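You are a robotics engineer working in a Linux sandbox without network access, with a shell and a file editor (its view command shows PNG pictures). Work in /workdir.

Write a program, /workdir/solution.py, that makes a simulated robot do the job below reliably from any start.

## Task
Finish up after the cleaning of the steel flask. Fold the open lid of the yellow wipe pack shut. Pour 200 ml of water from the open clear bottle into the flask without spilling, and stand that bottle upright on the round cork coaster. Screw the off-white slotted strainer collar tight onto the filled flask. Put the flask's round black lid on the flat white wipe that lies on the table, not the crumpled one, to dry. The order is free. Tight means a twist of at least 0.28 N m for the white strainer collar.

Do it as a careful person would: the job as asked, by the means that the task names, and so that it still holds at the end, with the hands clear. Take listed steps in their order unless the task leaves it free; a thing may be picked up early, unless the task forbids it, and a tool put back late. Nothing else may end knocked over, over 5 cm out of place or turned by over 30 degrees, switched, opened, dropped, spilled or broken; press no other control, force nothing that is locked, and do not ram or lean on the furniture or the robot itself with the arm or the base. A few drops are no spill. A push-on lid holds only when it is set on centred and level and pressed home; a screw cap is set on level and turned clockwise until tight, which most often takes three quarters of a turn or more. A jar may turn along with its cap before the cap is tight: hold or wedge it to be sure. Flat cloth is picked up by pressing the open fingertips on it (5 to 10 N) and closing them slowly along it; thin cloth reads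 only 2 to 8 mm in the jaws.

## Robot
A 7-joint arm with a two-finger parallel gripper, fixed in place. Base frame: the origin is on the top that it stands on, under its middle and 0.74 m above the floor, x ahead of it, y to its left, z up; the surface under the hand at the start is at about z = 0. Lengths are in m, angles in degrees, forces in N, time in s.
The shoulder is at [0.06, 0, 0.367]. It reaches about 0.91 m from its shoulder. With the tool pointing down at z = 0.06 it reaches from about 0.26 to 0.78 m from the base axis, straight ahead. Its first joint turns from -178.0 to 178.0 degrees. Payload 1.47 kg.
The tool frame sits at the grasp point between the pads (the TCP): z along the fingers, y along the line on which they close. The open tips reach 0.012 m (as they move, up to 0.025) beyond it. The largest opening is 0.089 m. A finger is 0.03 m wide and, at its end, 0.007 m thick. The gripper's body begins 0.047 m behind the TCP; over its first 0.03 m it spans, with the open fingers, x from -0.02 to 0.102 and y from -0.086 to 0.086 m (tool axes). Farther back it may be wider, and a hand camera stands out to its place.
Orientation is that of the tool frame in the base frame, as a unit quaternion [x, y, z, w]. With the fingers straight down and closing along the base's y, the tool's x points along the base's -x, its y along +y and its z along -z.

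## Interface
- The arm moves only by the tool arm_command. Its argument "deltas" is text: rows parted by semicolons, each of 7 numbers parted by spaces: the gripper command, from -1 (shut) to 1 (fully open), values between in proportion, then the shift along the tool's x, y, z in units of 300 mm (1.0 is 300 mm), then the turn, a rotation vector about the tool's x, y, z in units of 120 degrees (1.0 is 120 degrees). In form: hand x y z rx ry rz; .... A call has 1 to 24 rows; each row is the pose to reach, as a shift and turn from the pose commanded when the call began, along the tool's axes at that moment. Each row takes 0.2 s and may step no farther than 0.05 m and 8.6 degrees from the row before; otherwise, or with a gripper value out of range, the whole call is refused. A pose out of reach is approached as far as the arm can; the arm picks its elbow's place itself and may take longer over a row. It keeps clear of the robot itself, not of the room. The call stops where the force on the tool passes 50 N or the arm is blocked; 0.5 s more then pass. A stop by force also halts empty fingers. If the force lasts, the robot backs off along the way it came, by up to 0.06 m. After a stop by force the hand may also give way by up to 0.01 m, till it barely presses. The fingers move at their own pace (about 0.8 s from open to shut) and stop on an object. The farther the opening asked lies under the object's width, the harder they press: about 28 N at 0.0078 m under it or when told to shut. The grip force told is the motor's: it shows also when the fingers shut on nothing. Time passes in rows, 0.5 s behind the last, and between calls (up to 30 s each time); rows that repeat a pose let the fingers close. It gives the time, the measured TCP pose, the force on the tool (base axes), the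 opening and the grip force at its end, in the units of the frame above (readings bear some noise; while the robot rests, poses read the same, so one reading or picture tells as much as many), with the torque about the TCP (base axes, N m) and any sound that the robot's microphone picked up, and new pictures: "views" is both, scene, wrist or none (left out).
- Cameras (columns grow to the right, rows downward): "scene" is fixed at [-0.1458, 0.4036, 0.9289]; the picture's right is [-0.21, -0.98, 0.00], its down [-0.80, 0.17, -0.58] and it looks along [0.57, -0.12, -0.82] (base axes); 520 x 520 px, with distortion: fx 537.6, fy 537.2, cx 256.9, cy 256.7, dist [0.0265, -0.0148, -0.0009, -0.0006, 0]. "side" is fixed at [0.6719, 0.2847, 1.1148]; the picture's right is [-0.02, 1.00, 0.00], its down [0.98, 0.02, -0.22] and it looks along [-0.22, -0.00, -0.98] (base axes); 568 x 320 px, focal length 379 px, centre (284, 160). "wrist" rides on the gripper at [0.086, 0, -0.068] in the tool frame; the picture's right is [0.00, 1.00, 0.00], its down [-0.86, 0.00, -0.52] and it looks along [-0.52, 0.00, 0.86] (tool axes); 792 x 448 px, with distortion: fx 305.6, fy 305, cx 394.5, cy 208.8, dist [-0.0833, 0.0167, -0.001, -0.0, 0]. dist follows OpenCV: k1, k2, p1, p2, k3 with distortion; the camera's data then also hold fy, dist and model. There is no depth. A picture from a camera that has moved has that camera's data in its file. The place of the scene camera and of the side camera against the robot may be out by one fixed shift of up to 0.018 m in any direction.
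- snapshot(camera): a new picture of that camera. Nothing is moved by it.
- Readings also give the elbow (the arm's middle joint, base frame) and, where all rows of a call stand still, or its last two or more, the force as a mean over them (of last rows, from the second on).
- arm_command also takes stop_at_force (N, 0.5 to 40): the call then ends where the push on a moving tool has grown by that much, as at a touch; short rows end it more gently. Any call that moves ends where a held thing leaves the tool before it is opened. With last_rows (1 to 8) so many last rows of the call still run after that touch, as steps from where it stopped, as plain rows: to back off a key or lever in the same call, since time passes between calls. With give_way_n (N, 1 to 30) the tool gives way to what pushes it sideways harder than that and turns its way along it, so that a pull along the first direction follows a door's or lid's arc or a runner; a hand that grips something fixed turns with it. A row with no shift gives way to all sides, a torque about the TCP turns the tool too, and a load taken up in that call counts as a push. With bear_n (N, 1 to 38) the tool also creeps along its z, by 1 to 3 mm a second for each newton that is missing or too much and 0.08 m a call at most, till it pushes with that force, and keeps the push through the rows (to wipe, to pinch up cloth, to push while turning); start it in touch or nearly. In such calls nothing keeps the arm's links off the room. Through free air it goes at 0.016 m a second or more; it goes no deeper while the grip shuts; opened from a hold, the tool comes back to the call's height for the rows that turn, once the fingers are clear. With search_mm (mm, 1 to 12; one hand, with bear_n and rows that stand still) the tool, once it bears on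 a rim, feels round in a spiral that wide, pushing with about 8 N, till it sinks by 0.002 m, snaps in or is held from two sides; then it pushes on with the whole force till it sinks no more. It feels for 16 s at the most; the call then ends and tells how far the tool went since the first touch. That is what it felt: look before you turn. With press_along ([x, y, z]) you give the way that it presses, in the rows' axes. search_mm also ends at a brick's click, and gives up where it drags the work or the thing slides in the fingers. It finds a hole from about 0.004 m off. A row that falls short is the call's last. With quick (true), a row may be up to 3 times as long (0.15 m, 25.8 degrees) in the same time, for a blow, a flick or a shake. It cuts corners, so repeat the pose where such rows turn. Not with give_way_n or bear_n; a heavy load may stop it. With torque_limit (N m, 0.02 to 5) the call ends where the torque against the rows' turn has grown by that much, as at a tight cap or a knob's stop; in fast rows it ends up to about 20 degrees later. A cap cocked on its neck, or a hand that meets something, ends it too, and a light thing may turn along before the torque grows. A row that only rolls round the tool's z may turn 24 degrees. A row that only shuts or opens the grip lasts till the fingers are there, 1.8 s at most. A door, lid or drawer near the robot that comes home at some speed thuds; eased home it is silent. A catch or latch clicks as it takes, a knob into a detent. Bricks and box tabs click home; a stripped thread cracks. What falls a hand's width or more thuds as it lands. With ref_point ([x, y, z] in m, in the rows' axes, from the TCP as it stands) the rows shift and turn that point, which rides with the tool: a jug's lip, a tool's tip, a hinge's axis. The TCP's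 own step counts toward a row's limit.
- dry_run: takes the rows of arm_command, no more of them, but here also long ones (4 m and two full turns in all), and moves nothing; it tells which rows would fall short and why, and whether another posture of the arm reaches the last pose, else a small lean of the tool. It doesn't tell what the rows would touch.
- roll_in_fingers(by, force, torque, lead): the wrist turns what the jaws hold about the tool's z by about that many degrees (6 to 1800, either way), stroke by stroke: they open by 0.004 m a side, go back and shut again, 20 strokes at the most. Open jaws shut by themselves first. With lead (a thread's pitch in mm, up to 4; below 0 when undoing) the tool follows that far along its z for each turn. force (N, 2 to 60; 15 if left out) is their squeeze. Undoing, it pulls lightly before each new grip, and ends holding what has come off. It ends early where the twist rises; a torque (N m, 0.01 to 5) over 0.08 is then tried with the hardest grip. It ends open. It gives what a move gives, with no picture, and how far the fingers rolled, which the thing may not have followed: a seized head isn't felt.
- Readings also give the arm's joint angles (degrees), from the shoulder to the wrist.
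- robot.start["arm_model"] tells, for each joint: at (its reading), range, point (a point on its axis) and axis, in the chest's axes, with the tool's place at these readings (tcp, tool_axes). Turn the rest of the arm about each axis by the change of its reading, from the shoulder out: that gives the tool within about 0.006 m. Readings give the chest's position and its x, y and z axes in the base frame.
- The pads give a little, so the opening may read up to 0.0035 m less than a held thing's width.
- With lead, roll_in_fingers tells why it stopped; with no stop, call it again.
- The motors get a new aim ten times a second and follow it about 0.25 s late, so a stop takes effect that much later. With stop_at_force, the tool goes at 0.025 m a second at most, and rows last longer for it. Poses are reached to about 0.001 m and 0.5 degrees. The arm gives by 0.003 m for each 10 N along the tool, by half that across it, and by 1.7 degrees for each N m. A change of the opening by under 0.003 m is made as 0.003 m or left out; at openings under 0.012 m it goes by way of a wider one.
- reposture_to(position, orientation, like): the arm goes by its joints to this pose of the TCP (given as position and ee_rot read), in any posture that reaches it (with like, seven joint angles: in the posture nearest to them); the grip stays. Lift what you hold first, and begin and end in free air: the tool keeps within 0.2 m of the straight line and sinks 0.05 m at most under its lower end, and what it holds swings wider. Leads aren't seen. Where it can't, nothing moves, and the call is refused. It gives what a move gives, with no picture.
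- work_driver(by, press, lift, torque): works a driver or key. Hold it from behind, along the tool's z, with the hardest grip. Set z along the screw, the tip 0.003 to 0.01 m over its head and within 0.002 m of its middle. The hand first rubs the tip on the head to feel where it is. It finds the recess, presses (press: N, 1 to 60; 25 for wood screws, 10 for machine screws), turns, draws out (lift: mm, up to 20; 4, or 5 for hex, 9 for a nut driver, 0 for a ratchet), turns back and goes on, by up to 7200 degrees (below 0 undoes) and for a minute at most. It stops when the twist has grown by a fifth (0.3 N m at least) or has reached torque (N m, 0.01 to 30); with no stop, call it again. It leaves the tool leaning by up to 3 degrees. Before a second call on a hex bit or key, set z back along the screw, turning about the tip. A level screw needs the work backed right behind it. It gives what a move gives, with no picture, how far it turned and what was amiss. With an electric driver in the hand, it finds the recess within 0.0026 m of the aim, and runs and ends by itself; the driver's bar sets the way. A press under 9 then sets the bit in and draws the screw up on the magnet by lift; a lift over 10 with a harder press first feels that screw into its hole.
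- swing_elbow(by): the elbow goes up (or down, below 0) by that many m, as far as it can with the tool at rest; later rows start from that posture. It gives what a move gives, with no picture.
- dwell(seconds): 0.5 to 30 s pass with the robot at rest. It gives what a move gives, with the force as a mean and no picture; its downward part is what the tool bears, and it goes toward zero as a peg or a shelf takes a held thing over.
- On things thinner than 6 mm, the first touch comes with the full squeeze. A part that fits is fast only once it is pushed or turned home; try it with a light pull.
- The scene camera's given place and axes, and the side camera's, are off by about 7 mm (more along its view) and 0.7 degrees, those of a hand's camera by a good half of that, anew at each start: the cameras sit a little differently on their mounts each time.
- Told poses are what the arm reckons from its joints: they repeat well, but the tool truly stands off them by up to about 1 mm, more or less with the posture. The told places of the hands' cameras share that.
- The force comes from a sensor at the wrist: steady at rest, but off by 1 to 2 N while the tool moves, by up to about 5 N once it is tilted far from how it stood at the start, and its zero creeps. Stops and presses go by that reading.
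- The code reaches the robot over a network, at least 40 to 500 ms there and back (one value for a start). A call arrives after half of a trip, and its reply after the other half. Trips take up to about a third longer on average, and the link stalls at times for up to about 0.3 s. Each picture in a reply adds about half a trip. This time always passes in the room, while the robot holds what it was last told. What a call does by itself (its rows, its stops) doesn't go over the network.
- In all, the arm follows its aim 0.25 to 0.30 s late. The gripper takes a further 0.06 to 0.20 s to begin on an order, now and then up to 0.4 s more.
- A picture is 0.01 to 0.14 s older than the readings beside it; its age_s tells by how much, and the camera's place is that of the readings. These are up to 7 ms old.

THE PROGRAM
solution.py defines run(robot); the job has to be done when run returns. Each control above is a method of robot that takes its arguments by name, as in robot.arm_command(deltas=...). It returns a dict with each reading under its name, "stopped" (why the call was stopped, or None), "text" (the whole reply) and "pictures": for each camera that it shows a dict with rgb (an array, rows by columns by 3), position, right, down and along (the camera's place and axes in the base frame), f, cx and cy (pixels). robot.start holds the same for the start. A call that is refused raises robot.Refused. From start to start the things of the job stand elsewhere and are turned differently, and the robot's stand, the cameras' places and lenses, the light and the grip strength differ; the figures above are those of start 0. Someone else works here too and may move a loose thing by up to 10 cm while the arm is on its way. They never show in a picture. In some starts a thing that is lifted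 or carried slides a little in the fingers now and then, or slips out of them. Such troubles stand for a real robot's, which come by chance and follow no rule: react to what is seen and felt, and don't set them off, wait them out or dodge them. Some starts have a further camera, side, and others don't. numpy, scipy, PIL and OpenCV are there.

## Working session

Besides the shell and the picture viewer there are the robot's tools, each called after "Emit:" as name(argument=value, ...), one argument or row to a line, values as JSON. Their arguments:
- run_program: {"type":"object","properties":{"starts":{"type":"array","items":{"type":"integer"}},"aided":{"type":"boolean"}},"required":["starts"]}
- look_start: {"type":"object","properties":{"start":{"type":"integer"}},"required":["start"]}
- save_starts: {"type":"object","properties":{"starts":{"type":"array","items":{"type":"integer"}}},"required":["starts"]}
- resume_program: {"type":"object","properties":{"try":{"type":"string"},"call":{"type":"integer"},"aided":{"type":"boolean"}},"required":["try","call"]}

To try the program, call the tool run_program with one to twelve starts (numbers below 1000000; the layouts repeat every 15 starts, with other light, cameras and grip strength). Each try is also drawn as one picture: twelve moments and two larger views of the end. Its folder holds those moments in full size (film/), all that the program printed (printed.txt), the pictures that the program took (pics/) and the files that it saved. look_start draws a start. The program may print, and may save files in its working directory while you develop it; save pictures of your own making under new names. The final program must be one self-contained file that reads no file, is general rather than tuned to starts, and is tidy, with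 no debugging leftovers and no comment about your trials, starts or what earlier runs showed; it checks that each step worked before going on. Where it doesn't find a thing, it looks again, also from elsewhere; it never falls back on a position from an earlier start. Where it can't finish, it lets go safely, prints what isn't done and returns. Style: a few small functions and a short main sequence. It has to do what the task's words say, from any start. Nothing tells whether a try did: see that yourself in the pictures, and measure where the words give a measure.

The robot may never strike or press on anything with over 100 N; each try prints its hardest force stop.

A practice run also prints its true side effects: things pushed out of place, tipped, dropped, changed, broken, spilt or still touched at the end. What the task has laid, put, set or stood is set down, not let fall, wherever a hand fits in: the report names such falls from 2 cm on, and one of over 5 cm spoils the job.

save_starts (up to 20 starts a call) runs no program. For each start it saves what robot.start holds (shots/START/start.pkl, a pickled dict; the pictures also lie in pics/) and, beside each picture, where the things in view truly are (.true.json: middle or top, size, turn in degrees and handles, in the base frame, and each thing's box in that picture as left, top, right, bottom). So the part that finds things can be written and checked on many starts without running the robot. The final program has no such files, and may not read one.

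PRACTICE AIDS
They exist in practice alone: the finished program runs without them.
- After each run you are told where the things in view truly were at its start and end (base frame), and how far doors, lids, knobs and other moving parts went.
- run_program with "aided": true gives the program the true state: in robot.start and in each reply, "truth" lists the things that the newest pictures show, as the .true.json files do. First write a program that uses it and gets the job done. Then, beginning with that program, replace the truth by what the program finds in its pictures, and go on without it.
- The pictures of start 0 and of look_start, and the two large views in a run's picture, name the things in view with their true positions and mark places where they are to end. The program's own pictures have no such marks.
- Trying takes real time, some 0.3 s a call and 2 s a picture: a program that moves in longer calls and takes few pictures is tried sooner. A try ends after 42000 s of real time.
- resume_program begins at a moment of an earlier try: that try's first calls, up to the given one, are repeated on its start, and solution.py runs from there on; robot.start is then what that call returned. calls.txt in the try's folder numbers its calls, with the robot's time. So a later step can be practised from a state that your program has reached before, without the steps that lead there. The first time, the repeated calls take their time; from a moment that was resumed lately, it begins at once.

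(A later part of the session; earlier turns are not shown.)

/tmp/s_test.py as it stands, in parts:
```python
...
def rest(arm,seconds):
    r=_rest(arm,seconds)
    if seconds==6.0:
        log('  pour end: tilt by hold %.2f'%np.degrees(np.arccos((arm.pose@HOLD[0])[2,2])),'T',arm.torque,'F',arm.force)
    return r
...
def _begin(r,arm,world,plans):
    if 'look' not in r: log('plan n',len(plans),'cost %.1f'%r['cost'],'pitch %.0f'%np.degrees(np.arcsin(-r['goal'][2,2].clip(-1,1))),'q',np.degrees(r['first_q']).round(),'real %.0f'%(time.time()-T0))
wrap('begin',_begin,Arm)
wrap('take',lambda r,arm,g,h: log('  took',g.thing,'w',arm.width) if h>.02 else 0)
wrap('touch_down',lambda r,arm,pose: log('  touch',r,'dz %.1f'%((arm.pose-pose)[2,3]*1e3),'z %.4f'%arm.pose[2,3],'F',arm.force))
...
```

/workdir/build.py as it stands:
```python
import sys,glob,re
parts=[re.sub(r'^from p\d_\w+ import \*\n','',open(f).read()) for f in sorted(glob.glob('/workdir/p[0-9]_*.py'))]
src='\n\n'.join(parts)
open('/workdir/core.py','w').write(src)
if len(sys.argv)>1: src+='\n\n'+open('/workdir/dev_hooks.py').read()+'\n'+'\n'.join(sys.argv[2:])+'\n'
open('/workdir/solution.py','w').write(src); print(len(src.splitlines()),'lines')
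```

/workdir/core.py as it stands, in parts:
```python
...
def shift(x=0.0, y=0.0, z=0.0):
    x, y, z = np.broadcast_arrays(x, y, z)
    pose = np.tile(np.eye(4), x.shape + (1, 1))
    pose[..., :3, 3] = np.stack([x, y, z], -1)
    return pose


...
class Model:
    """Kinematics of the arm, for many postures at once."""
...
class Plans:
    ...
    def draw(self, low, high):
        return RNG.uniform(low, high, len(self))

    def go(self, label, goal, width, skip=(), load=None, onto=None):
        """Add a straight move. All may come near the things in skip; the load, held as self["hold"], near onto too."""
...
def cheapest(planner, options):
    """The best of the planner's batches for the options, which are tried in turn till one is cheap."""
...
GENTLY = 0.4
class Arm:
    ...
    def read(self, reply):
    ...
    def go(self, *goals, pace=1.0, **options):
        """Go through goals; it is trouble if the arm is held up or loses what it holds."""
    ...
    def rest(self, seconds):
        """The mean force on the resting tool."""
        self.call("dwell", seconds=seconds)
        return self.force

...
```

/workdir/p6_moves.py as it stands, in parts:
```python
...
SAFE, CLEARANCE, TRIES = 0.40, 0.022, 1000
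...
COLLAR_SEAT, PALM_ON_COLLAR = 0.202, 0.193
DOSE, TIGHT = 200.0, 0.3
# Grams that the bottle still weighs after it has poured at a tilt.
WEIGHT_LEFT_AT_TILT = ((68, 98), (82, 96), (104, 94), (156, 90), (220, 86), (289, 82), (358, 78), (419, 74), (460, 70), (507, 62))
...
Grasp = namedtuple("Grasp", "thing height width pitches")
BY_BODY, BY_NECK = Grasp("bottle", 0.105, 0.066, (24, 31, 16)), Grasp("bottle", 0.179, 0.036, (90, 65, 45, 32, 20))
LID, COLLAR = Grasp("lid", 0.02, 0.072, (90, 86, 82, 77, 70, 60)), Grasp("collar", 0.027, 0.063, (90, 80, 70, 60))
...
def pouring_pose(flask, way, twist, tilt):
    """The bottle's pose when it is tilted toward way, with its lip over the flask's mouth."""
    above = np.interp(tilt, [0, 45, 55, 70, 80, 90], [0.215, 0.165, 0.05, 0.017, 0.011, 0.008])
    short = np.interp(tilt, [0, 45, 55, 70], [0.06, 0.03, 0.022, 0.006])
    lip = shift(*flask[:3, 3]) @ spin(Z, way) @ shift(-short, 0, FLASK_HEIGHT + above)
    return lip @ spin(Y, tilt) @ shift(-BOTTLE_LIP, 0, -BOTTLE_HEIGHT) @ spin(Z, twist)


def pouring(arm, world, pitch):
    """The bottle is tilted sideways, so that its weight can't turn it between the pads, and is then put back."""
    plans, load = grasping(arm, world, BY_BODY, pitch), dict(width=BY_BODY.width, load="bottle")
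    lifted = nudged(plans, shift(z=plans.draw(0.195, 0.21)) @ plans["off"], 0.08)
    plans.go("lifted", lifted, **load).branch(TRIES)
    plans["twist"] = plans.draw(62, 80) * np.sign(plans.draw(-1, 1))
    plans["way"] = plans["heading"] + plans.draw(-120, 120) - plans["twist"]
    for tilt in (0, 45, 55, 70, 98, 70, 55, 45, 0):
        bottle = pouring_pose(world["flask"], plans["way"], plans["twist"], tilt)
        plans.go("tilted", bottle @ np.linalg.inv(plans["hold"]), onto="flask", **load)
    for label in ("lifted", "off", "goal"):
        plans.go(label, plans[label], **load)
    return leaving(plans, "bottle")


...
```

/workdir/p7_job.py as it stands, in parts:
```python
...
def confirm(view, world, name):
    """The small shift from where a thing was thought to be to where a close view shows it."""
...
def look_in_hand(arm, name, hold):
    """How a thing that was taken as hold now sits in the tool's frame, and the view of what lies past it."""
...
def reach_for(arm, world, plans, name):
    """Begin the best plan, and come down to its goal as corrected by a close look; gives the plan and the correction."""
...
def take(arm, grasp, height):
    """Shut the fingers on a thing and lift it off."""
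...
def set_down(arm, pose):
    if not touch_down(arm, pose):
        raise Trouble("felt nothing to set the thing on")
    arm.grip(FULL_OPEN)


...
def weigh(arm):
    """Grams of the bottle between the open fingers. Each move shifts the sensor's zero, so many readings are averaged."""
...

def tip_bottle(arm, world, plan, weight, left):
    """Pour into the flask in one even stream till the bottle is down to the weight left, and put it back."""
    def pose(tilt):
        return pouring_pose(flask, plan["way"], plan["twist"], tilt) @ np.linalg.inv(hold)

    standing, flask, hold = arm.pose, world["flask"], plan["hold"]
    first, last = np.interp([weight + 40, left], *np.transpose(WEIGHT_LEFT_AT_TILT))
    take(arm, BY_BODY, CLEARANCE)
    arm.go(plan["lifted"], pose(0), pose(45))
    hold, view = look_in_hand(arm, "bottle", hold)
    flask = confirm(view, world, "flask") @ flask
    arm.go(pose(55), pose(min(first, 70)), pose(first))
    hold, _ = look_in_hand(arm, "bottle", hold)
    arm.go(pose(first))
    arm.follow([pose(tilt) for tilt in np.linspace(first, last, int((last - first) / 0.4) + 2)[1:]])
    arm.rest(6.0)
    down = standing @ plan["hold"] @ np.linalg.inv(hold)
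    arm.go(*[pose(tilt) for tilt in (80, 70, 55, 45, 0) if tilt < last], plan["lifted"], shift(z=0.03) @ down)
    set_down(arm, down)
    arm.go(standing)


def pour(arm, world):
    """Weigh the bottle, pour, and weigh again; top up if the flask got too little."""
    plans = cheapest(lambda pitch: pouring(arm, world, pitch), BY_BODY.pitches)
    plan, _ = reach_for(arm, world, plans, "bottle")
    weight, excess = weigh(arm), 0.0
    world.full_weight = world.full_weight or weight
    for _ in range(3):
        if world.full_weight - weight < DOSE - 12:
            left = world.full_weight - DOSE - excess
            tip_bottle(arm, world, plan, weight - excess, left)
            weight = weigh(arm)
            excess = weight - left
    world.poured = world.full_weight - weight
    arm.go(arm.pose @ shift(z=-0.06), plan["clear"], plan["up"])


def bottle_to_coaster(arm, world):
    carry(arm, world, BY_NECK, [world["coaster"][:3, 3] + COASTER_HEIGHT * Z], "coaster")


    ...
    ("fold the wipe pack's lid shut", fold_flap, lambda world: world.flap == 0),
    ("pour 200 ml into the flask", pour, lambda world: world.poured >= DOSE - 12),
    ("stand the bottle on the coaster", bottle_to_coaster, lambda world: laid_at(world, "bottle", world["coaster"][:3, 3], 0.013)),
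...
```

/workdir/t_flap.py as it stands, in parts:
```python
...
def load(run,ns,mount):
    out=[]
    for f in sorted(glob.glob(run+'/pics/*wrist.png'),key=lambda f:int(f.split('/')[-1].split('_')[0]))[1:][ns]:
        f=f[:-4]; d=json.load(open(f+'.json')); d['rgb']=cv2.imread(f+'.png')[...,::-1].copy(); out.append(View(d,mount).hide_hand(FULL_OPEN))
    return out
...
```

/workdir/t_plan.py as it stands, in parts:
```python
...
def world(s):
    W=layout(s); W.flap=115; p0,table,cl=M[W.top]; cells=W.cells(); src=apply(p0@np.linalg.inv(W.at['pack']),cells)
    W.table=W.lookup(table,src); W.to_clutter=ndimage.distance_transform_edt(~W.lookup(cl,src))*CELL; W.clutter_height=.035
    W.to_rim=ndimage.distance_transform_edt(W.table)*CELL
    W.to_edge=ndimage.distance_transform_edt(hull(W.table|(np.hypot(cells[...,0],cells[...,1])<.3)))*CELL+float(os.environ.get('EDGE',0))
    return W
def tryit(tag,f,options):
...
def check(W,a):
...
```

View /workdir/v/a.png

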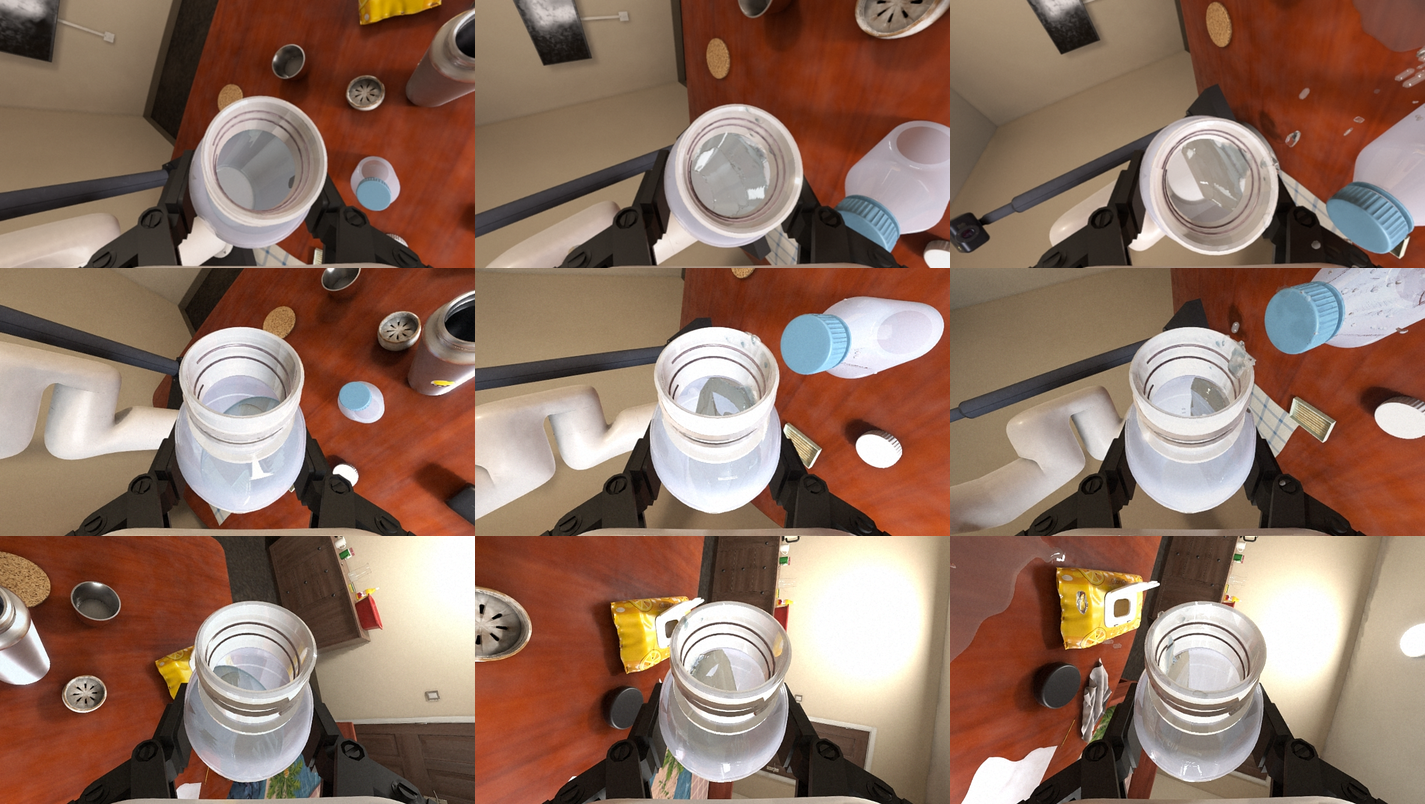

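```bash
cd /workdir && python3 - <<'E'
def sub(f,a,b,n=1):
    s=open(f).read(); assert s.count(a)>=1,(f,a); open(f,'w').write(s.replace(a,b) if n==0 else s.replace(a,b,n))
sub('p6_moves.py','Grasp("bottle", 0.105, 0.066, (24, 31, 16))','Grasp("bottle", 0.097, 0.066, (16, 22, 11, 28))')
sub('p6_moves.py','plans.draw(62, 80)','plans.draw(74, 84)')
s=open('p7_job.py').read()
a=s.index('def tip_bottle'); b=s.index('def bottle_to_coaster')
s=s[:a]+'''def tip_bottle(arm, world, plan, weight, left):
    """Pour into the flask till the bottle is down to the weight left, watching how it sits in the hand, and put it back."""
    def pose(tilt):
        return pouring_pose(flask, plan["way"], plan["twist"], tilt) @ np.linalg.inv(hold)

    standing, flask, hold = arm.pose, world["flask"], plan["hold"]
    first, last = np.interp([weight + 60, left], *np.transpose(WEIGHT_LEFT_AT_TILT))
    take(arm, BY_BODY, CLEARANCE)
    arm.go(plan["lifted"], pose(0), pose(45), pace=GENTLY)
    hold, view = look_in_hand(arm, "bottle", hold)
    flask = confirm(view, world, "flask") @ flask
    arm.go(pose(55), pose(min(first, 70)), pose(first), pace=GENTLY)
    for tilt in (first, last - 1.5, last):
        hold, _ = look_in_hand(arm, "bottle", hold)
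        arm.go(pose(tilt), pace=0.08)
    arm.rest(5.0)
    arm.go(*[pose(tilt) for tilt in (80, 70, 55, 45, 0) if tilt < last], plan["lifted"], pace=GENTLY)
    down = standing @ plan["hold"] @ np.linalg.inv(look_in_hand(arm, "bottle", hold)[0])
    arm.go(shift(z=CLEARANCE) @ down, pace=GENTLY)
    set_down(arm, down)
    arm.go(standing)


def pour(arm, world):
    """Weigh the bottle, pour, and weigh again; top up if the flask got too little."""
    plans = cheapest(lambda pitch: pouring(arm, world, pitch), BY_BODY.pitches)
    plan, _ = reach_for(arm, world, plans, "bottle")
    weight = weigh(arm)
    world.full_weight = world.full_weight or weight
    for extra in (2, 6, 12):
        if world.full_weight - weight < ENOUGH:
            tip_bottle(arm, world, plan, weight, world.full_weight - DOSE - extra)
            weight = weigh(arm)
    world.poured = world.full_weight - weight
    arm.go(arm.pose @ shift(z=-0.06), plan["clear"], plan["up"])


'''+s[b:]
s=s.replace("world.poured >= DOSE - 12","world.poured >= ENOUGH")
open('p7_job.py','w').write(s)
sub('p6_moves.py','DOSE, TIGHT = 200.0, 0.3','DOSE, ENOUGH, TIGHT = 200.0, 190.0, 0.3')
E
cat > t_pp.py <<'E'
from t_plan import *
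for s in map(int,sys.argv[1:]):
    W=world(s); W.flap=0; a=types.SimpleNamespace(model=Model(pickle.load(open(f'shots/{s}/start.pkl','rb')))); print(s,end=': ')
    b=tryit('pour',lambda p:pouring(a,W,p),BY_BODY.pitches); print(b and 'twist %.0f'%b['twist'])
E
(python3 t_pp.py 0 1 2 3 4 5 6 7 > v/plan_a.txt 2>&1 &) ; timeout 578 python3 t_pp.py 8 9 10 11 12 13 14 > v/plan_b.txt 2>&1; sleep 20; cat v/plan_a.txt v/plan_b.txt
```

```text
0: pour 16:389c6.0 22:398c5.0 11:379c6.8 28:411c5.4 14s | twist 74
1: pour 16:229c2.0 4s | twist 74
2: pour 16:436c2.5 5s | twist -74
3: pour 16:394c3.1 22:386c3.4 7s | twist 76
4: pour 16:351c5.5 22:338c5.3 11:349c5.8 28:341c5.6 14s | twist 74
5: pour 16:391c4.2 22:393c4.2 11:376c4.1 28:383c4.8 14s | twist 77
6: pour 16:315c2.4 4s | twist -74
7: pour 16:388c2.8 5s | twist -76
8: pour 16:387c2.2 4s | twist -75
9: pour 16:144c2.0 3s | twist 75
10: pour 16:218c2.0 4s | twist -74
11: pour 16:334c5.3 22:311c5.8 11:332c7.4 28:319c6.6 14s | twist 74
12: pour 16:384c5.1 22:392c5.6 11:364c6.8 28:399c6.7 14s | twist 77
13: pour 16:439c8.1 22:477c7.7 11:F56 28:469c9.1 11s | twist -74
14: pour 16:424c2.9 4s | twist 74
```

```bash
cd /workdir && python3 - <<'E'
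def sub(f,a,b,n=1):
    s=open(f).read(); assert s.count(a)>=1,(f,a); open(f,'w').write(s.replace(a,b) if n==0 else s.replace(a,b,n))
sub('p7_job.py','''if tilt < last], plan["lifted"], pace=GENTLY)
''','''if tilt < last], plan["lifted"], pace=GENTLY)
    del arm.trail[2:]
''')
sub('dev_hooks.py','seconds==6.0','seconds==5.0')
sub('dev_hooks.py',"'w',arm.width) if h>.02","'w',arm.width,'ff',arm.reply['finger_force']) if h>.02")
sub('dev_hooks.py',"'q',np.degrees(r['first_q']).round(),","'h %.2f'%(r['via']-r['down'])[2,3] if 'via' in r else '','q',np.degrees(r['first_q']).round(),")
E
python3 build.py dev; cp solution.py /tmp/s_test.py; cd /tmp && python3 -c "import s_test; print('ok')"
```

```text
1424 lines
ok
```

Emit:
run_program(
  starts=[68,71,76,78,79,80,82,83,87,89],
)

```text
start 68: the program ran to its end; ended at 1757 s after 903 calls; force stops 0; side effects: water bottle was dropped, not set down; picture: runs/030_start68/film.png
truly, at the start (base frame, m): wipe pack lid middle [0.693, 0.1, 0.345], turned to 115.0 degrees (shut 0.0, open 150.0); water bottle middle [0.435, 0.315, 0.36], turned -179.0 degrees; steel flask middle [0.665, 0.411, 0.377], turned 172.0 degrees; coaster middle [0.808, 0.434, 0.273], turned 77.0 degrees; black flask lid middle [0.506, 0.155, 0.283], turned 94.0 degrees; folded wipe middle [0.316, 0.196, 0.271], its own corners [[0.252, 0.261, 0.27], [0.414, 0.228, 0.27], [0.392, 0.17, 0.27], [0.256, 0.255, 0.271]], 63% lying open; battery cover middle [0.236, 0.413, 0.303], turned 15.0 degrees
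truly, at the end (base frame, m): wipe pack lid middle [0.655, 0.085, 0.32], turned to -0.0 degrees (shut 0.0, open 150.0); water bottle middle [0.699, 0.356, 0.36], turned 132.0 degrees; steel flask middle [0.665, 0.411, 0.377], turned 172.0 degrees; coaster middle [0.808, 0.434, 0.273], turned 77.0 degrees; black flask lid middle [0.319, 0.201, 0.283], turned 30.0 degrees; folded wipe middle [0.317, 0.197, 0.27], its own corners [[0.252, 0.26, 0.27], [0.414, 0.231, 0.27], [0.394, 0.172, 0.27], [0.257, 0.254, 0.271]], 63% lying open; crumpled wipe middle [0.452, 0.041, 0.278], its own corners [[0.386, 0.018, 0.275], [0.471, -0.01, 0.28], [0.53, 0.063, 0.279], [0.369, 0.056, 0.273]], 51% lying open; used toothpick middle [0.398, 0.097, 0.271], turned -24.0 degrees; blue bottle cap middle [0.534, 0.461, 0.429], turned 0.0 degrees; fresh wipe middle [0.653, 0.084, 0.294], its own corners [[0.599, 0.138, 0.293], [0.652, 0.008, 0.293], [0.687, 0.022, 0.294], [0.634, 0.152, 0.294]], 43% lying open; wet wipe pack middle [0.656, 0.085, 0.296], turned -68.0 degrees
truly, parts that move: wipe pack lid turns from 0 (shut) to 150 (open) degrees: 115 at the start, -0 to 115 on the way, -0 at the end; flat remote brighter key slides from 0 (shut) to 1 (open) mm: -0 at the start, -0 to -0 on the way, -0 at the end; flat remote number nine key slides from 0 (shut) to 1 (open) mm: -0 at the start, -0 to -0 on the way, -0 at the end; flat remote number six key slides from 0 (shut) to 1 (open) mm: -0 at the start, -0 to -0 on the way, -0 at the end; flat remote number three key slides from 0 (shut) to 1 (open) mm: -0 at the start, -0 to -0 on the way, -0 at the end; flat remote power key slides from 0 (shut) to 1 (open) mm: -0 at the start, -0 to -0 on the way, -0 at the end; flat remote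 channel up key slides from 0 (shut) to 1 (open) mm: -0 at the start, -0 to -0 on the way, -0 at the end; flat remote channel down key slides from 0 (shut) to 1 (open) mm: -0 at the start, -0 to -0 on the way, -0 at the end
poured 203 of 354
Trouble (stand the bottle on the coaster): the thing slipped out of the fingers
Trouble (stand the bottle on the coaster): found no clear way
Trouble (stand the bottle on the coaster): found no clear way
Trouble (stand the bottle on the coaster): found no clear way
Trouble (stand the bottle on the coaster): found no clear way
Trouble (set the collar on the flask): found no clear way
Trouble (set the collar on the flask): found no clear way
Trouble (set the collar on the flask): found no clear way
Trouble (set the collar on the flask): found no clear way
Trouble (set the collar on the flask): found no clear way
Trouble (screw the collar tight): found no clear way
Trouble (screw the collar tight): found no clear way
Trouble (screw the collar tight): found no clear way
Trouble (screw the collar tight): found no clear way
Trouble (screw the collar tight): found no clear way
Not done: stand the bottle on the coaster
Not done: set the collar on the flask
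Not done: screw the collar tight

start 71: the program ran to its end; ended at 954 s after 623 calls; force stops 0; side effects: none; picture: runs/030_start71/film.png
truly, at the start (base frame, m): wipe pack lid middle [0.571, 0.419, 0.075], turned to 115.0 degrees (shut 0.0, open 150.0); water bottle middle [0.504, -0.012, 0.09], turned 137.0 degrees; steel flask middle [0.556, 0.165, 0.107], turned -161.0 degrees; coaster middle [0.145, 0.342, 0.003], turned -129.0 degrees; black flask lid middle [0.67, 0.235, 0.013], turned -75.0 degrees; folded wipe middle [0.769, 0.085, 0.001], its own corners [[0.769, -0.006, 0.0], [0.677, 0.131, 0.0], [0.734, 0.157, 0.0], [0.77, 0.001, 0.001]], 63% lying open; blue bottle cap middle [0.428, 0.052, 0.159], turned 135.0 degrees; frosted bottle middle [0.428, 0.052, 0.082], turned 135.0 degrees; white bottle cap middle [0.41, -0.085, 0.009], turned 135.0 degrees
truly, at the end (base frame, m): wipe pack lid middle [0.609, 0.403, 0.05], turned to -0.0 degrees (shut 0.0, open 150.0); water bottle middle [0.146, 0.339, 0.096], turned -87.0 degrees; steel flask middle [0.555, 0.165, 0.107], turned -172.0 degrees; coaster middle [0.145, 0.342, 0.003], turned -129.0 degrees; black flask lid middle [0.765, 0.082, 0.013], turned -105.0 degrees; folded wipe middle [0.769, 0.085, 0.0], its own corners [[0.771, -0.006, 0.0], [0.676, 0.129, 0.0], [0.732, 0.156, 0.0], [0.771, 0.001, 0.001]], 63% lying open; blue bottle cap middle [0.428, 0.052, 0.159], turned 135.0 degrees; white strainer collar middle [0.555, 0.165, 0.214], turned -55.0 degrees; frosted bottle middle [0.428, 0.052, 0.082], turned 135.0 degrees; white bottle cap middle [0.41, -0.085, 0.009], turned 135.0 degrees; new toothpick middle [0.294, -0.107, 0.002], turned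 155.0 degrees; new toothpick middle [0.291, -0.111, 0.002], turned 156.0 degrees; new toothpick middle [0.291, -0.117, 0.002], turned 155.0 degrees; new toothpick middle [0.287, -0.121, 0.002], turned 154.0 degrees; toothpick tray middle [0.286, -0.124, 0.005], turned 155.0 degrees; new toothpick middle [0.284, -0.126, 0.002], turned 156.0 degrees
truly, parts that move: wipe pack lid turns from 0 (shut) to 150 (open) degrees: 115 at the start, -0 to 115 on the way, -0 at the end; flat remote number six key slides from 0 (shut) to 1 (open) mm: -0 at the start, -0 to -0 on the way, -0 at the end; flat remote number nine key slides from 0 (shut) to 1 (open) mm: -0 at the start, -0 to -0 on the way, -0 at the end; flat remote brighter key slides from 0 (shut) to 1 (open) mm: -0 at the start, -0 to -0 on the way, -0 at the end; flat remote power key slides from 0 (shut) to 1 (open) mm: -0 at the start, -0 to -0 on the way, -0 at the end; flat remote number three key slides from 0 (shut) to 1 (open) mm: -0 at the start, -0 to -0 on the way, -0 at the end; flat remote number two key slides from 0 (shut) to 1 (open) mm: -0 at the start, -0 to -0 on the way, -0 at the end; flat remote channel up key slides from 0 (shut) to 1 (open) mm: -0 at the start, -0 to -0 on the way, -0 at the end
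poured 212 of 381
twist 0.38

start 76: the program ran to its end; ended at 1018 s after 614 calls; force stops 0; side effects: none; picture: runs/030_start76/film.png
truly, at the start (base frame, m): wipe pack lid middle [0.693, 0.1, 0.345], turned to 115.0 degrees (shut 0.0, open 150.0); water bottle middle [0.353, 0.308, 0.36], turned 17.0 degrees; steel flask middle [0.504, 0.287, 0.377], turned 118.0 degrees; coaster middle [0.656, 0.474, 0.273], turned 71.0 degrees; black flask lid middle [0.465, 0.18, 0.283], turned -158.0 degrees; folded wipe middle [0.316, 0.196, 0.271], its own corners [[0.252, 0.261, 0.27], [0.414, 0.228, 0.27], [0.392, 0.17, 0.27], [0.256, 0.255, 0.271]], 63% lying open; battery cover middle [0.236, 0.413, 0.303], turned 15.0 degrees
truly, at the end (base frame, m): wipe pack lid middle [0.655, 0.085, 0.32], turned to -0.0 degrees (shut 0.0, open 150.0); water bottle middle [0.655, 0.473, 0.366], turned 60.0 degrees; steel flask middle [0.501, 0.291, 0.377], turned 88.0 degrees; coaster middle [0.656, 0.474, 0.273], turned 71.0 degrees; black flask lid middle [0.316, 0.203, 0.283], turned -104.0 degrees; folded wipe middle [0.316, 0.198, 0.27], its own corners [[0.251, 0.261, 0.27], [0.413, 0.231, 0.27], [0.392, 0.172, 0.27], [0.255, 0.256, 0.271]], 63% lying open; white strainer collar middle [0.501, 0.291, 0.484], turned 122.0 degrees; used toothpick middle [0.398, 0.097, 0.271], turned -24.0 degrees; crumpled wipe middle [0.452, 0.041, 0.278], its own corners [[0.386, 0.018, 0.275], [0.471, -0.01, 0.28], [0.53, 0.063, 0.279], [0.369, 0.056, 0.273]], 51% lying open; blue bottle cap middle [0.534, 0.461, 0.429], turned 0.0 degrees; fresh wipe middle [0.652, 0.084, 0.294], its own corners [[0.599, 0.138, 0.293], [0.651, 0.008, 0.293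], [0.686, 0.022, 0.294], [0.634, 0.152, 0.294]], 43% lying open; wet wipe pack middle [0.656, 0.085, 0.296], turned -68.0 degrees
truly, parts that move: wipe pack lid turns from 0 (shut) to 150 (open) degrees: 115 at the start, -0 to 115 on the way, -0 at the end; flat remote brighter key slides from 0 (shut) to 1 (open) mm: -0 at the start, -0 to -0 on the way, -0 at the end; flat remote number nine key slides from 0 (shut) to 1 (open) mm: -0 at the start, -0 to -0 on the way, -0 at the end; flat remote number six key slides from 0 (shut) to 1 (open) mm: -0 at the start, -0 to -0 on the way, -0 at the end; flat remote number three key slides from 0 (shut) to 1 (open) mm: -0 at the start, -0 to -0 on the way, -0 at the end; flat remote channel up key slides from 0 (shut) to 1 (open) mm: -0 at the start, -0 to -0 on the way, -0 at the end; flat remote power key slides from 0 (shut) to 1 (open) mm: -0 at the start, -0 to -0 on the way, -0 at the end; flat remote channel down key slides from 0 (shut) to 1 (open) mm: -0 at the start, -0 to -0 on the way, -0 at the end
poured 202 of 290
twist 0.36

start 78: the program ran to its end; ended at 1065 s after 636 calls; force stops 0; side effects: none; picture: runs/030_start78/film.png
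truly, at the start (base frame, m): wipe pack lid middle [0.571, 0.49, 0.075], turned to 115.0 degrees (shut 0.0, open 150.0); water bottle middle [0.62, 0.131, 0.09], turned 135.0 degrees; steel flask middle [0.602, 0.243, 0.107], turned -31.0 degrees; coaster middle [0.217, 0.469, 0.003], turned -40.0 degrees; black flask lid middle [0.692, 0.319, 0.013], turned 15.0 degrees; folded wipe middle [0.769, 0.155, 0.001], its own corners [[0.769, 0.065, 0.0], [0.677, 0.202, 0.0], [0.734, 0.228, 0.0], [0.77, 0.072, 0.001]], 63% lying open; blue bottle cap middle [0.428, 0.123, 0.159], turned 135.0 degrees
truly, at the end (base frame, m): wipe pack lid middle [0.608, 0.474, 0.05], turned to -0.0 degrees (shut 0.0, open 150.0); water bottle middle [0.217, 0.47, 0.096], turned -125.0 degrees; steel flask middle [0.601, 0.246, 0.107], turned -36.0 degrees; coaster middle [0.217, 0.469, 0.003], turned -40.0 degrees; black flask lid middle [0.765, 0.151, 0.013], turned 150.0 degrees; folded wipe middle [0.77, 0.156, 0.0], its own corners [[0.771, 0.065, 0.0], [0.677, 0.2, 0.0], [0.733, 0.228, 0.0], [0.772, 0.072, 0.001]], 63% lying open; blue bottle cap middle [0.428, 0.123, 0.159], turned 135.0 degrees; white strainer collar middle [0.601, 0.246, 0.214], turned -25.0 degrees; frosted bottle middle [0.428, 0.123, 0.082], turned 135.0 degrees; white bottle cap middle [0.41, -0.014, 0.009], turned 135.0 degrees; new toothpick middle [0.294, -0.036, 0.002], turned 155.0 degrees
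truly, parts that move: wipe pack lid turns from 0 (shut) to 150 (open) degrees: 115 at the start, -0 to 115 on the way, -0 at the end; flat remote power key slides from 0 (shut) to 1 (open) mm: -0 at the start, -0 to -0 on the way, -0 at the end; flat remote number three key slides from 0 (shut) to 1 (open) mm: -0 at the start, -0 to -0 on the way, -0 at the end; flat remote number six key slides from 0 (shut) to 1 (open) mm: -0 at the start, -0 to -0 on the way, -0 at the end; flat remote number nine key slides from 0 (shut) to 1 (open) mm: -0 at the start, -0 to -0 on the way, -0 at the end; flat remote brighter key slides from 0 (shut) to 1 (open) mm: -0 at the start, -0 to -0 on the way, -0 at the end; flat remote channel up key slides from 0 (shut) to 1 (open) mm: -0 at the start, -0 to -0 on the way, -0 at the end; flat remote channel down key slides from 0 (shut) to 1 (open) mm: -0 at the start, -0 to -0 on the way, -0 at the end
poured 202 of 337
twist 0.36

start 79: the program ran to its end; ended at 1064 s after 628 calls; force stops 0; side effects: none; picture: runs/030_start79/film.png
truly, at the start (base frame, m): wipe pack lid middle [0.535, 0.454, 0.075], turned to 115.0 degrees (shut 0.0, open 150.0); water bottle middle [0.526, 0.081, 0.09], turned -140.0 degrees; steel flask middle [0.505, 0.184, 0.107], turned -40.0 degrees; coaster middle [0.087, 0.414, 0.003], turned 46.0 degrees; black flask lid middle [0.591, 0.236, 0.013], turned -152.0 degrees; folded wipe middle [0.734, 0.12, 0.001], its own corners [[0.734, 0.029, 0.0], [0.642, 0.166, 0.0], [0.698, 0.192, 0.0], [0.735, 0.036, 0.001]], 63% lying open
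truly, at the end (base frame, m): wipe pack lid middle [0.573, 0.438, 0.05], turned to -0.0 degrees (shut 0.0, open 150.0); water bottle middle [0.085, 0.413, 0.096], turned 34.0 degrees; steel flask middle [0.506, 0.188, 0.107], turned -65.0 degrees; coaster middle [0.087, 0.414, 0.003], turned 46.0 degrees; black flask lid middle [0.728, 0.117, 0.013], turned 95.0 degrees; folded wipe middle [0.734, 0.119, 0.0], its own corners [[0.732, 0.028, 0.0], [0.643, 0.167, 0.0], [0.7, 0.192, 0.0], [0.733, 0.035, 0.001]], 63% lying open; blue bottle cap middle [0.392, 0.087, 0.159], turned 135.0 degrees; white strainer collar middle [0.506, 0.188, 0.214], turned -9.0 degrees; frosted bottle middle [0.392, 0.087, 0.082], turned 135.0 degrees; white bottle cap middle [0.375, -0.05, 0.009], turned 135.0 degrees; new toothpick middle [0.259, -0.072, 0.002], turned 155.0 degrees; new toothpick middle [0.256, -0.076, 0.002], turned 156.0 degrees; new toothpick middle [0.255, -0.082, 0.002], turned 155.0 degrees
truly, parts that move: wipe pack lid turns from 0 (shut) to 150 (open) degrees: 115 at the start, -0 to 115 on the way, -0 at the end; flat remote number six key slides from 0 (shut) to 1 (open) mm: -0 at the start, -0 to -0 on the way, -0 at the end; flat remote number nine key slides from 0 (shut) to 1 (open) mm: -0 at the start, -0 to -0 on the way, -0 at the end; flat remote brighter key slides from 0 (shut) to 1 (open) mm: -0 at the start, -0 to -0 on the way, -0 at the end; flat remote power key slides from 0 (shut) to 1 (open) mm: -0 at the start, -0 to -0 on the way, -0 at the end; flat remote number three key slides from 0 (shut) to 1 (open) mm: -0 at the start, -0 to -0 on the way, -0 at the end; flat remote number two key slides from 0 (shut) to 1 (open) mm: -0 at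 the start, -0 to -0 on the way, -0 at the end; flat remote channel up key slides from 0 (shut) to 1 (open) mm: -0 at the start, -0 to -0 on the way, -0 at the end
poured 196 of 288
twist 0.37

start 80: the program ran to its end; ended at 1184 s after 649 calls; force stops 0; side effects: none; picture: runs/030_start80/film.png
truly, at the start (base frame, m): wipe pack lid middle [0.571, 0.49, 0.075], turned to 115.0 degrees (shut 0.0, open 150.0); water bottle middle [0.572, 0.136, 0.09], turned 40.0 degrees; steel flask middle [0.581, 0.252, 0.107], turned -127.0 degrees; coaster middle [0.044, 0.287, 0.003], turned 39.0 degrees; black flask lid middle [0.686, 0.304, 0.013], turned 135.0 degrees; folded wipe middle [0.769, 0.155, 0.001], its own corners [[0.769, 0.065, 0.0], [0.677, 0.202, 0.0], [0.734, 0.228, 0.0], [0.77, 0.072, 0.001]], 63% lying open; blue bottle cap middle [0.428, 0.123, 0.159], turned 135.0 degrees
truly, at the end (base frame, m): wipe pack lid middle [0.608, 0.474, 0.05], turned to -0.0 degrees (shut 0.0, open 150.0); water bottle middle [0.047, 0.286, 0.096], turned 134.0 degrees; steel flask middle [0.579, 0.252, 0.107], turned -129.0 degrees; coaster middle [0.044, 0.287, 0.003], turned 39.0 degrees; black flask lid middle [0.765, 0.154, 0.013], turned 56.0 degrees; folded wipe middle [0.77, 0.156, 0.0], its own corners [[0.77, 0.065, 0.0], [0.678, 0.202, 0.0], [0.734, 0.228, 0.0], [0.77, 0.072, 0.001]], 63% lying open; blue bottle cap middle [0.428, 0.123, 0.159], turned 135.0 degrees; white strainer collar middle [0.579, 0.252, 0.214], turned -50.0 degrees; frosted bottle middle [0.428, 0.123, 0.082], turned 135.0 degrees; white bottle cap middle [0.41, -0.014, 0.009], turned 135.0 degrees; new toothpick middle [0.294, -0.036, 0.002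], turned 155.0 degrees; new toothpick middle [0.291, -0.041, 0.002], turned 156.0 degrees; new toothpick middle [0.291, -0.046, 0.002], turned 155.0 degrees; new toothpick middle [0.287, -0.051, 0.002], turned 154.0 degrees; toothpick tray middle [0.286, -0.053, 0.005], turned 155.0 degrees; new toothpick middle [0.284, -0.055, 0.002], turned 156.0 degrees
truly, parts that move: wipe pack lid turns from 0 (shut) to 150 (open) degrees: 115 at the start, -0 to 115 on the way, -0 at the end; flat remote number six key slides from 0 (shut) to 1 (open) mm: -0 at the start, -0 to -0 on the way, -0 at the end; flat remote number nine key slides from 0 (shut) to 1 (open) mm: -0 at the start, -0 to -0 on the way, -0 at the end; flat remote brighter key slides from 0 (shut) to 1 (open) mm: -0 at the start, -0 to -0 on the way, -0 at the end; flat remote number three key slides from 0 (shut) to 1 (open) mm: -0 at the start, -0 to -0 on the way, -0 at the end; flat remote power key slides from 0 (shut) to 1 (open) mm: -0 at the start, -0 to -0 on the way, -0 at the end; flat remote channel up key slides from 0 (shut) to 1 (open) mm: -0 at the start, -0 to -0 on the way, -0 at the end; flat remote number two key slides from 0 (shut) to 1 (open) mm: -0 at the start, -0 to -0 on the way, -0 at the end
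poured 207 of 279
twist 0.37

start 82: the program ran to its end; ended at 1213 s after 715 calls; force stops 0; side effects: none; picture: runs/030_start82/film.png
truly, at the start (base frame, m): wipe pack lid middle [0.631, -0.348, 0.345], turned to 115.0 degrees (shut 0.0, open 150.0); water bottle middle [0.582, 0.011, 0.36], turned -45.0 degrees; steel flask middle [0.647, -0.05, 0.377], turned 35.0 degrees; coaster middle [0.903, -0.077, 0.273], turned -84.0 degrees; black flask lid middle [0.506, -0.14, 0.283], turned -131.0 degrees; folded wipe middle [0.433, -0.014, 0.271], its own corners [[0.433, 0.077, 0.27], [0.525, -0.06, 0.27], [0.468, -0.086, 0.27], [0.432, 0.07, 0.271]], 63% lying open; crumpled wipe middle [0.42, -0.22, 0.278], its own corners [[0.357, -0.19, 0.275], [0.396, -0.269, 0.28], [0.49, -0.26, 0.279], [0.371, -0.151, 0.273]], 51% lying open; used toothpick middle [0.421, -0.142, 0.271], turned -69.0 degrees
truly, at the end (base frame, m): wipe pack lid middle [0.594, -0.332, 0.32], turned to -0.0 degrees (shut 0.0, open 150.0); water bottle middle [0.901, -0.076, 0.366], turned 16.0 degrees; steel flask middle [0.652, -0.057, 0.377], turned -34.0 degrees; coaster middle [0.903, -0.077, 0.273], turned -84.0 degrees; black flask lid middle [0.437, -0.01, 0.283], turned -93.0 degrees; folded wipe middle [0.434, -0.014, 0.27], its own corners [[0.435, 0.077, 0.27], [0.525, -0.061, 0.27], [0.469, -0.087, 0.27], [0.434, 0.07, 0.271]], 63% lying open; white strainer collar middle [0.652, -0.057, 0.484], turned 40.0 degrees; used toothpick middle [0.421, -0.142, 0.271], turned -69.0 degrees; crumpled wipe middle [0.42, -0.22, 0.278], its own corners [[0.357, -0.19, 0.275], [0.396, -0.269, 0.28], [0.49, -0.26, 0.279], [0.371, -0.151, 0.273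]], 51% lying open
truly, parts that move: wipe pack lid turns from 0 (shut) to 150 (open) degrees: 115 at the start, -0 to 115 on the way, -0 at the end; flat remote brighter key slides from 0 (shut) to 1 (open) mm: -0 at the start, -0 to -0 on the way, -0 at the end; flat remote number nine key slides from 0 (shut) to 1 (open) mm: -0 at the start, -0 to -0 on the way, -0 at the end; flat remote number six key slides from 0 (shut) to 1 (open) mm: -0 at the start, -0 to -0 on the way, -0 at the end; flat remote number three key slides from 0 (shut) to 1 (open) mm: -0 at the start, -0 to -0 on the way, -0 at the end; flat remote power key slides from 0 (shut) to 1 (open) mm: -0 at the start, -0 to -0 on the way, -0 at the end; flat remote channel up key slides from 0 (shut) to 1 (open) mm: -0 at the start, -0 to -0 on the way, -0 at the end; flat remote channel down key slides from 0 (shut) to 1 (open) mm: -0 at the start, -0 to -0 on the way, -0 at the end
poured 204 of 306
twist 0.35

start 83: the program ran to its end; ended at 1272 s after 731 calls; force stops 0; side effects: none; picture: runs/030_start83/film.png
truly, at the start (base frame, m): wipe pack lid middle [0.693, 0.1, 0.345], turned to 115.0 degrees (shut 0.0, open 150.0); water bottle middle [0.435, 0.315, 0.36], turned -179.0 degrees; steel flask middle [0.665, 0.411, 0.377], turned 172.0 degrees; coaster middle [0.808, 0.434, 0.273], turned 77.0 degrees; black flask lid middle [0.506, 0.155, 0.283], turned 94.0 degrees; folded wipe middle [0.316, 0.196, 0.271], its own corners [[0.252, 0.261, 0.27], [0.414, 0.228, 0.27], [0.392, 0.17, 0.27], [0.256, 0.255, 0.271]], 63% lying open; battery cover middle [0.236, 0.413, 0.303], turned 15.0 degrees; flat remote volume down key middle [0.183, 0.408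, 0.284], slid to -0.0 (shut 0.0, open 0.001); flat remote control middle [0.24, 0.401, 0.277], turned 8.0 degrees
truly, at the end (base frame, m): wipe pack lid middle [0.655, 0.085, 0.32], turned to -0.0 degrees (shut 0.0, open 150.0); water bottle middle [0.806, 0.432, 0.366], turned 138.0 degrees; steel flask middle [0.667, 0.42, 0.377], turned 51.0 degrees; coaster middle [0.808, 0.434, 0.273], turned 77.0 degrees; black flask lid middle [0.316, 0.201, 0.283], turned 85.0 degrees; folded wipe middle [0.316, 0.197, 0.27], its own corners [[0.25, 0.26, 0.27], [0.413, 0.232, 0.27], [0.393, 0.173, 0.27], [0.255, 0.254, 0.271]], 63% lying open; crumpled wipe middle [0.452, 0.041, 0.278], its own corners [[0.386, 0.018, 0.275], [0.471, -0.01, 0.28], [0.53, 0.063, 0.279], [0.369, 0.056, 0.273]], 51% lying open; used toothpick middle [0.398, 0.097, 0.271], turned -24.0 degrees; white strainer collar middle [0.667, 0.42, 0.484], turned 48.0 degrees; blue bottle cap middle [0.534, 0.461, 0.429], turned 0.0 degrees; fresh wipe middle [0.652, 0.084, 0.294], its own corners [[0.599, 0.138, 0.293], [0.651, 0.008, 0.293], [0.686, 0.022, 0.294], [0.634, 0.152, 0.294]], 42% lying open; wet wipe pack middle [0.656, 0.085, 0.296], turned -68.0 degrees
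truly, parts that move: wipe pack lid turns from 0 (shut) to 150 (open) degrees: 115 at the start, -0 to 115 on the way, -0 at the end; flat remote volume down key slides from 0 (shut) to 1 (open) mm: -0 at the start, -0 to -0 on the way, -0 at the end; flat remote number six key slides from 0 (shut) to 1 (open) mm: -0 at the start, -0 to -0 on the way, -0 at the end; flat remote number nine key slides from 0 (shut) to 1 (open) mm: -0 at the start, -0 to -0 on the way, -0 at the end; flat remote number three key slides from 0 (shut) to 1 (open) mm: -0 at the start, -0 to -0 on the way, -0 at the end; flat remote brighter key slides from 0 (shut) to 1 (open) mm: -0 at the start, -0 to -0 on the way, -0 at the end; flat remote power key slides from 0 (shut) to 1 (open) mm: -0 at the start, -0 to -0 on the way, -0 at the end; flat remote channel up key slides from 0 (shut) to 1 (open) mm: -0 at the start, -0 to -0 on the way, -0 at the end
poured 202 of 354
twist 0.38

start 87: the program ran to its end; ended at 934 s after 629 calls; force stops 0; side effects: none; picture: runs/030_start87/film.png
truly, at the start (base frame, m): wipe pack lid middle [0.571, 0.49, 0.075], turned to 115.0 degrees (shut 0.0, open 150.0); water bottle middle [0.62, 0.131, 0.09], turned 135.0 degrees; steel flask middle [0.499, 0.175, 0.107], turned 142.0 degrees; coaster middle [0.211, 0.368, 0.003], turned -28.0 degrees; black flask lid middle [0.686, 0.304, 0.013], turned 135.0 degrees; folded wipe middle [0.769, 0.155, 0.001], its own corners [[0.769, 0.065, 0.0], [0.677, 0.202, 0.0], [0.734, 0.228, 0.0], [0.77, 0.072, 0.001]], 63% lying open; blue bottle cap middle [0.428, 0.123, 0.159], turned 135.0 degrees; frosted bottle middle [0.428, 0.123, 0.082], turned 135.0 degrees; white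 strainer collar middle [0.467, 0.269, 0.019], turned 135.0 degrees; steel cup middle [0.363, 0.394, 0.026], turned 135.0 degrees
truly, at the end (base frame, m): wipe pack lid middle [0.607, 0.473, 0.05], turned to -0.0 degrees (shut 0.0, open 150.0); water bottle middle [0.209, 0.365, 0.096], turned 97.0 degrees; steel flask middle [0.497, 0.175, 0.107], turned 125.0 degrees; coaster middle [0.211, 0.368, 0.003], turned -28.0 degrees; black flask lid middle [0.765, 0.152, 0.013], turned 119.0 degrees; folded wipe middle [0.769, 0.154, 0.0], its own corners [[0.765, 0.064, 0.0], [0.68, 0.205, 0.0], [0.737, 0.228, 0.0], [0.766, 0.071, 0.001]], 63% lying open; white strainer collar middle [0.497, 0.175, 0.214], turned -100.0 degrees; blue bottle cap middle [0.428, 0.123, 0.159], turned 135.0 degrees; frosted bottle middle [0.428, 0.123, 0.082], turned 135.0 degrees; white bottle cap middle [0.41, -0.014, 0.009], turned 135.0 degrees; new toothpick middle [0.294, -0.036, 0.002], turned 155.0 degrees; new toothpick middle [0.291, -0.041, 0.002], turned 156.0 degrees; new toothpick middle [0.291, -0.046, 0.002], turned 155.0 degrees; new toothpick middle [0.287, -0.051, 0.002], turned 154.0 degrees; toothpick tray middle [0.286, -0.053, 0.005], turned 155.0 degrees; new toothpick middle [0.284, -0.055, 0.002], turned 156.0 degrees
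truly, parts that move: wipe pack lid turns from 0 (shut) to 150 (open) degrees: 115 at the start, -0 to 115 on the way, -0 at the end; flat remote number three key slides from 0 (shut) to 1 (open) mm: -0 at the start, -0 to -0 on the way, -0 at the end; flat remote number six key slides from 0 (shut) to 1 (open) mm: -0 at the start, -0 to -0 on the way, -0 at the end; flat remote number nine key slides from 0 (shut) to 1 (open) mm: -0 at the start, -0 to -0 on the way, -0 at the end; flat remote brighter key slides from 0 (shut) to 1 (open) mm: -0 at the start, -0 to -0 on the way, -0 at the end; flat remote power key slides from 0 (shut) to 1 (open) mm: -0 at the start, -0 to -0 on the way, -0 at the end; flat remote channel up key slides from 0 (shut) to 1 (open) mm: -0 at the start, -0 to -0 on the way, -0 at the end; flat remote channel down key slides from 0 (shut) to 1 (open) mm: -0 at the start, -0 to -0 on the way, -0 at the end
poured 205 of 371
twist 0.36

start 89: the program ran to its end; ended at 1001 s after 657 calls; force stops 0; side effects: none; picture: runs/030_start89/film.png
truly, at the start (base frame, m): wipe pack lid middle [0.606, 0.454, 0.075], turned to 115.0 degrees (shut 0.0, open 150.0); water bottle middle [0.686, 0.075, 0.09], turned -45.0 degrees; steel flask middle [0.597, 0.165, 0.107], turned 104.0 degrees; coaster middle [0.159, 0.368, 0.003], turned 16.0 degrees; black flask lid middle [0.721, 0.246, 0.013], turned 44.0 degrees; folded wipe middle [0.805, 0.12, 0.001], its own corners [[0.804, 0.029, 0.0], [0.713, 0.166, 0.0], [0.769, 0.192, 0.0], [0.805, 0.036, 0.001]], 63% lying open; blue bottle cap middle [0.463, 0.087, 0.159], turned 135.0 degrees
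truly, at the end (base frame, m): wipe pack lid middle [0.644, 0.439, 0.05], turned to -0.0 degrees (shut 0.0, open 150.0); water bottle middle [0.159, 0.365, 0.096], turned -36.0 degrees; steel flask middle [0.596, 0.169, 0.107], turned 87.0 degrees; coaster middle [0.159, 0.368, 0.003], turned 16.0 degrees; black flask lid middle [0.796, 0.119, 0.013], turned 91.0 degrees; folded wipe middle [0.805, 0.121, 0.0], its own corners [[0.804, 0.03, 0.0], [0.713, 0.167, 0.0], [0.77, 0.193, 0.0], [0.805, 0.037, 0.001]], 63% lying open; blue bottle cap middle [0.463, 0.087, 0.159], turned 135.0 degrees; white strainer collar middle [0.596, 0.169, 0.214], turned -96.0 degrees; frosted bottle middle [0.463, 0.087, 0.082], turned 135.0 degrees; white bottle cap middle [0.445, -0.05, 0.009], turned 135.0 degrees; new toothpick middle [0.33, -0.072, 0.002], turned 155.0 degrees; new toothpick middle [0.327, -0.076, 0.002], turned 156.0 degrees; new toothpick middle [0.326, -0.082, 0.002], turned 155.0 degrees; new toothpick middle [0.323, -0.086, 0.002], turned 154.0 degrees; toothpick tray middle [0.322, -0.088, 0.005], turned 155.0 degrees; new toothpick middle [0.32, -0.09, 0.002], turned 156.0 degrees
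truly, parts that move: wipe pack lid turns from 0 (shut) to 150 (open) degrees: 115 at the start, -0 to 115 on the way, -0 at the end; flat remote power key slides from 0 (shut) to 1 (open) mm: -0 at the start, -0 to -0 on the way, -0 at the end; flat remote number three key slides from 0 (shut) to 1 (open) mm: -0 at the start, -0 to -0 on the way, -0 at the end; flat remote number six key slides from 0 (shut) to 1 (open) mm: -0 at the start, -0 to -0 on the way, -0 at the end; flat remote number nine key slides from 0 (shut) to 1 (open) mm: -0 at the start, -0 to -0 on the way, -0 at the end; flat remote brighter key slides from 0 (shut) to 1 (open) mm: -0 at the start, -0 to -0 on the way, -0 at the end; flat remote channel up key slides from 0 (shut) to 1 (open) mm: -0 at the start, -0 to -0 on the way, -0 at the end
poured 196 of 334
twist 0.37
```

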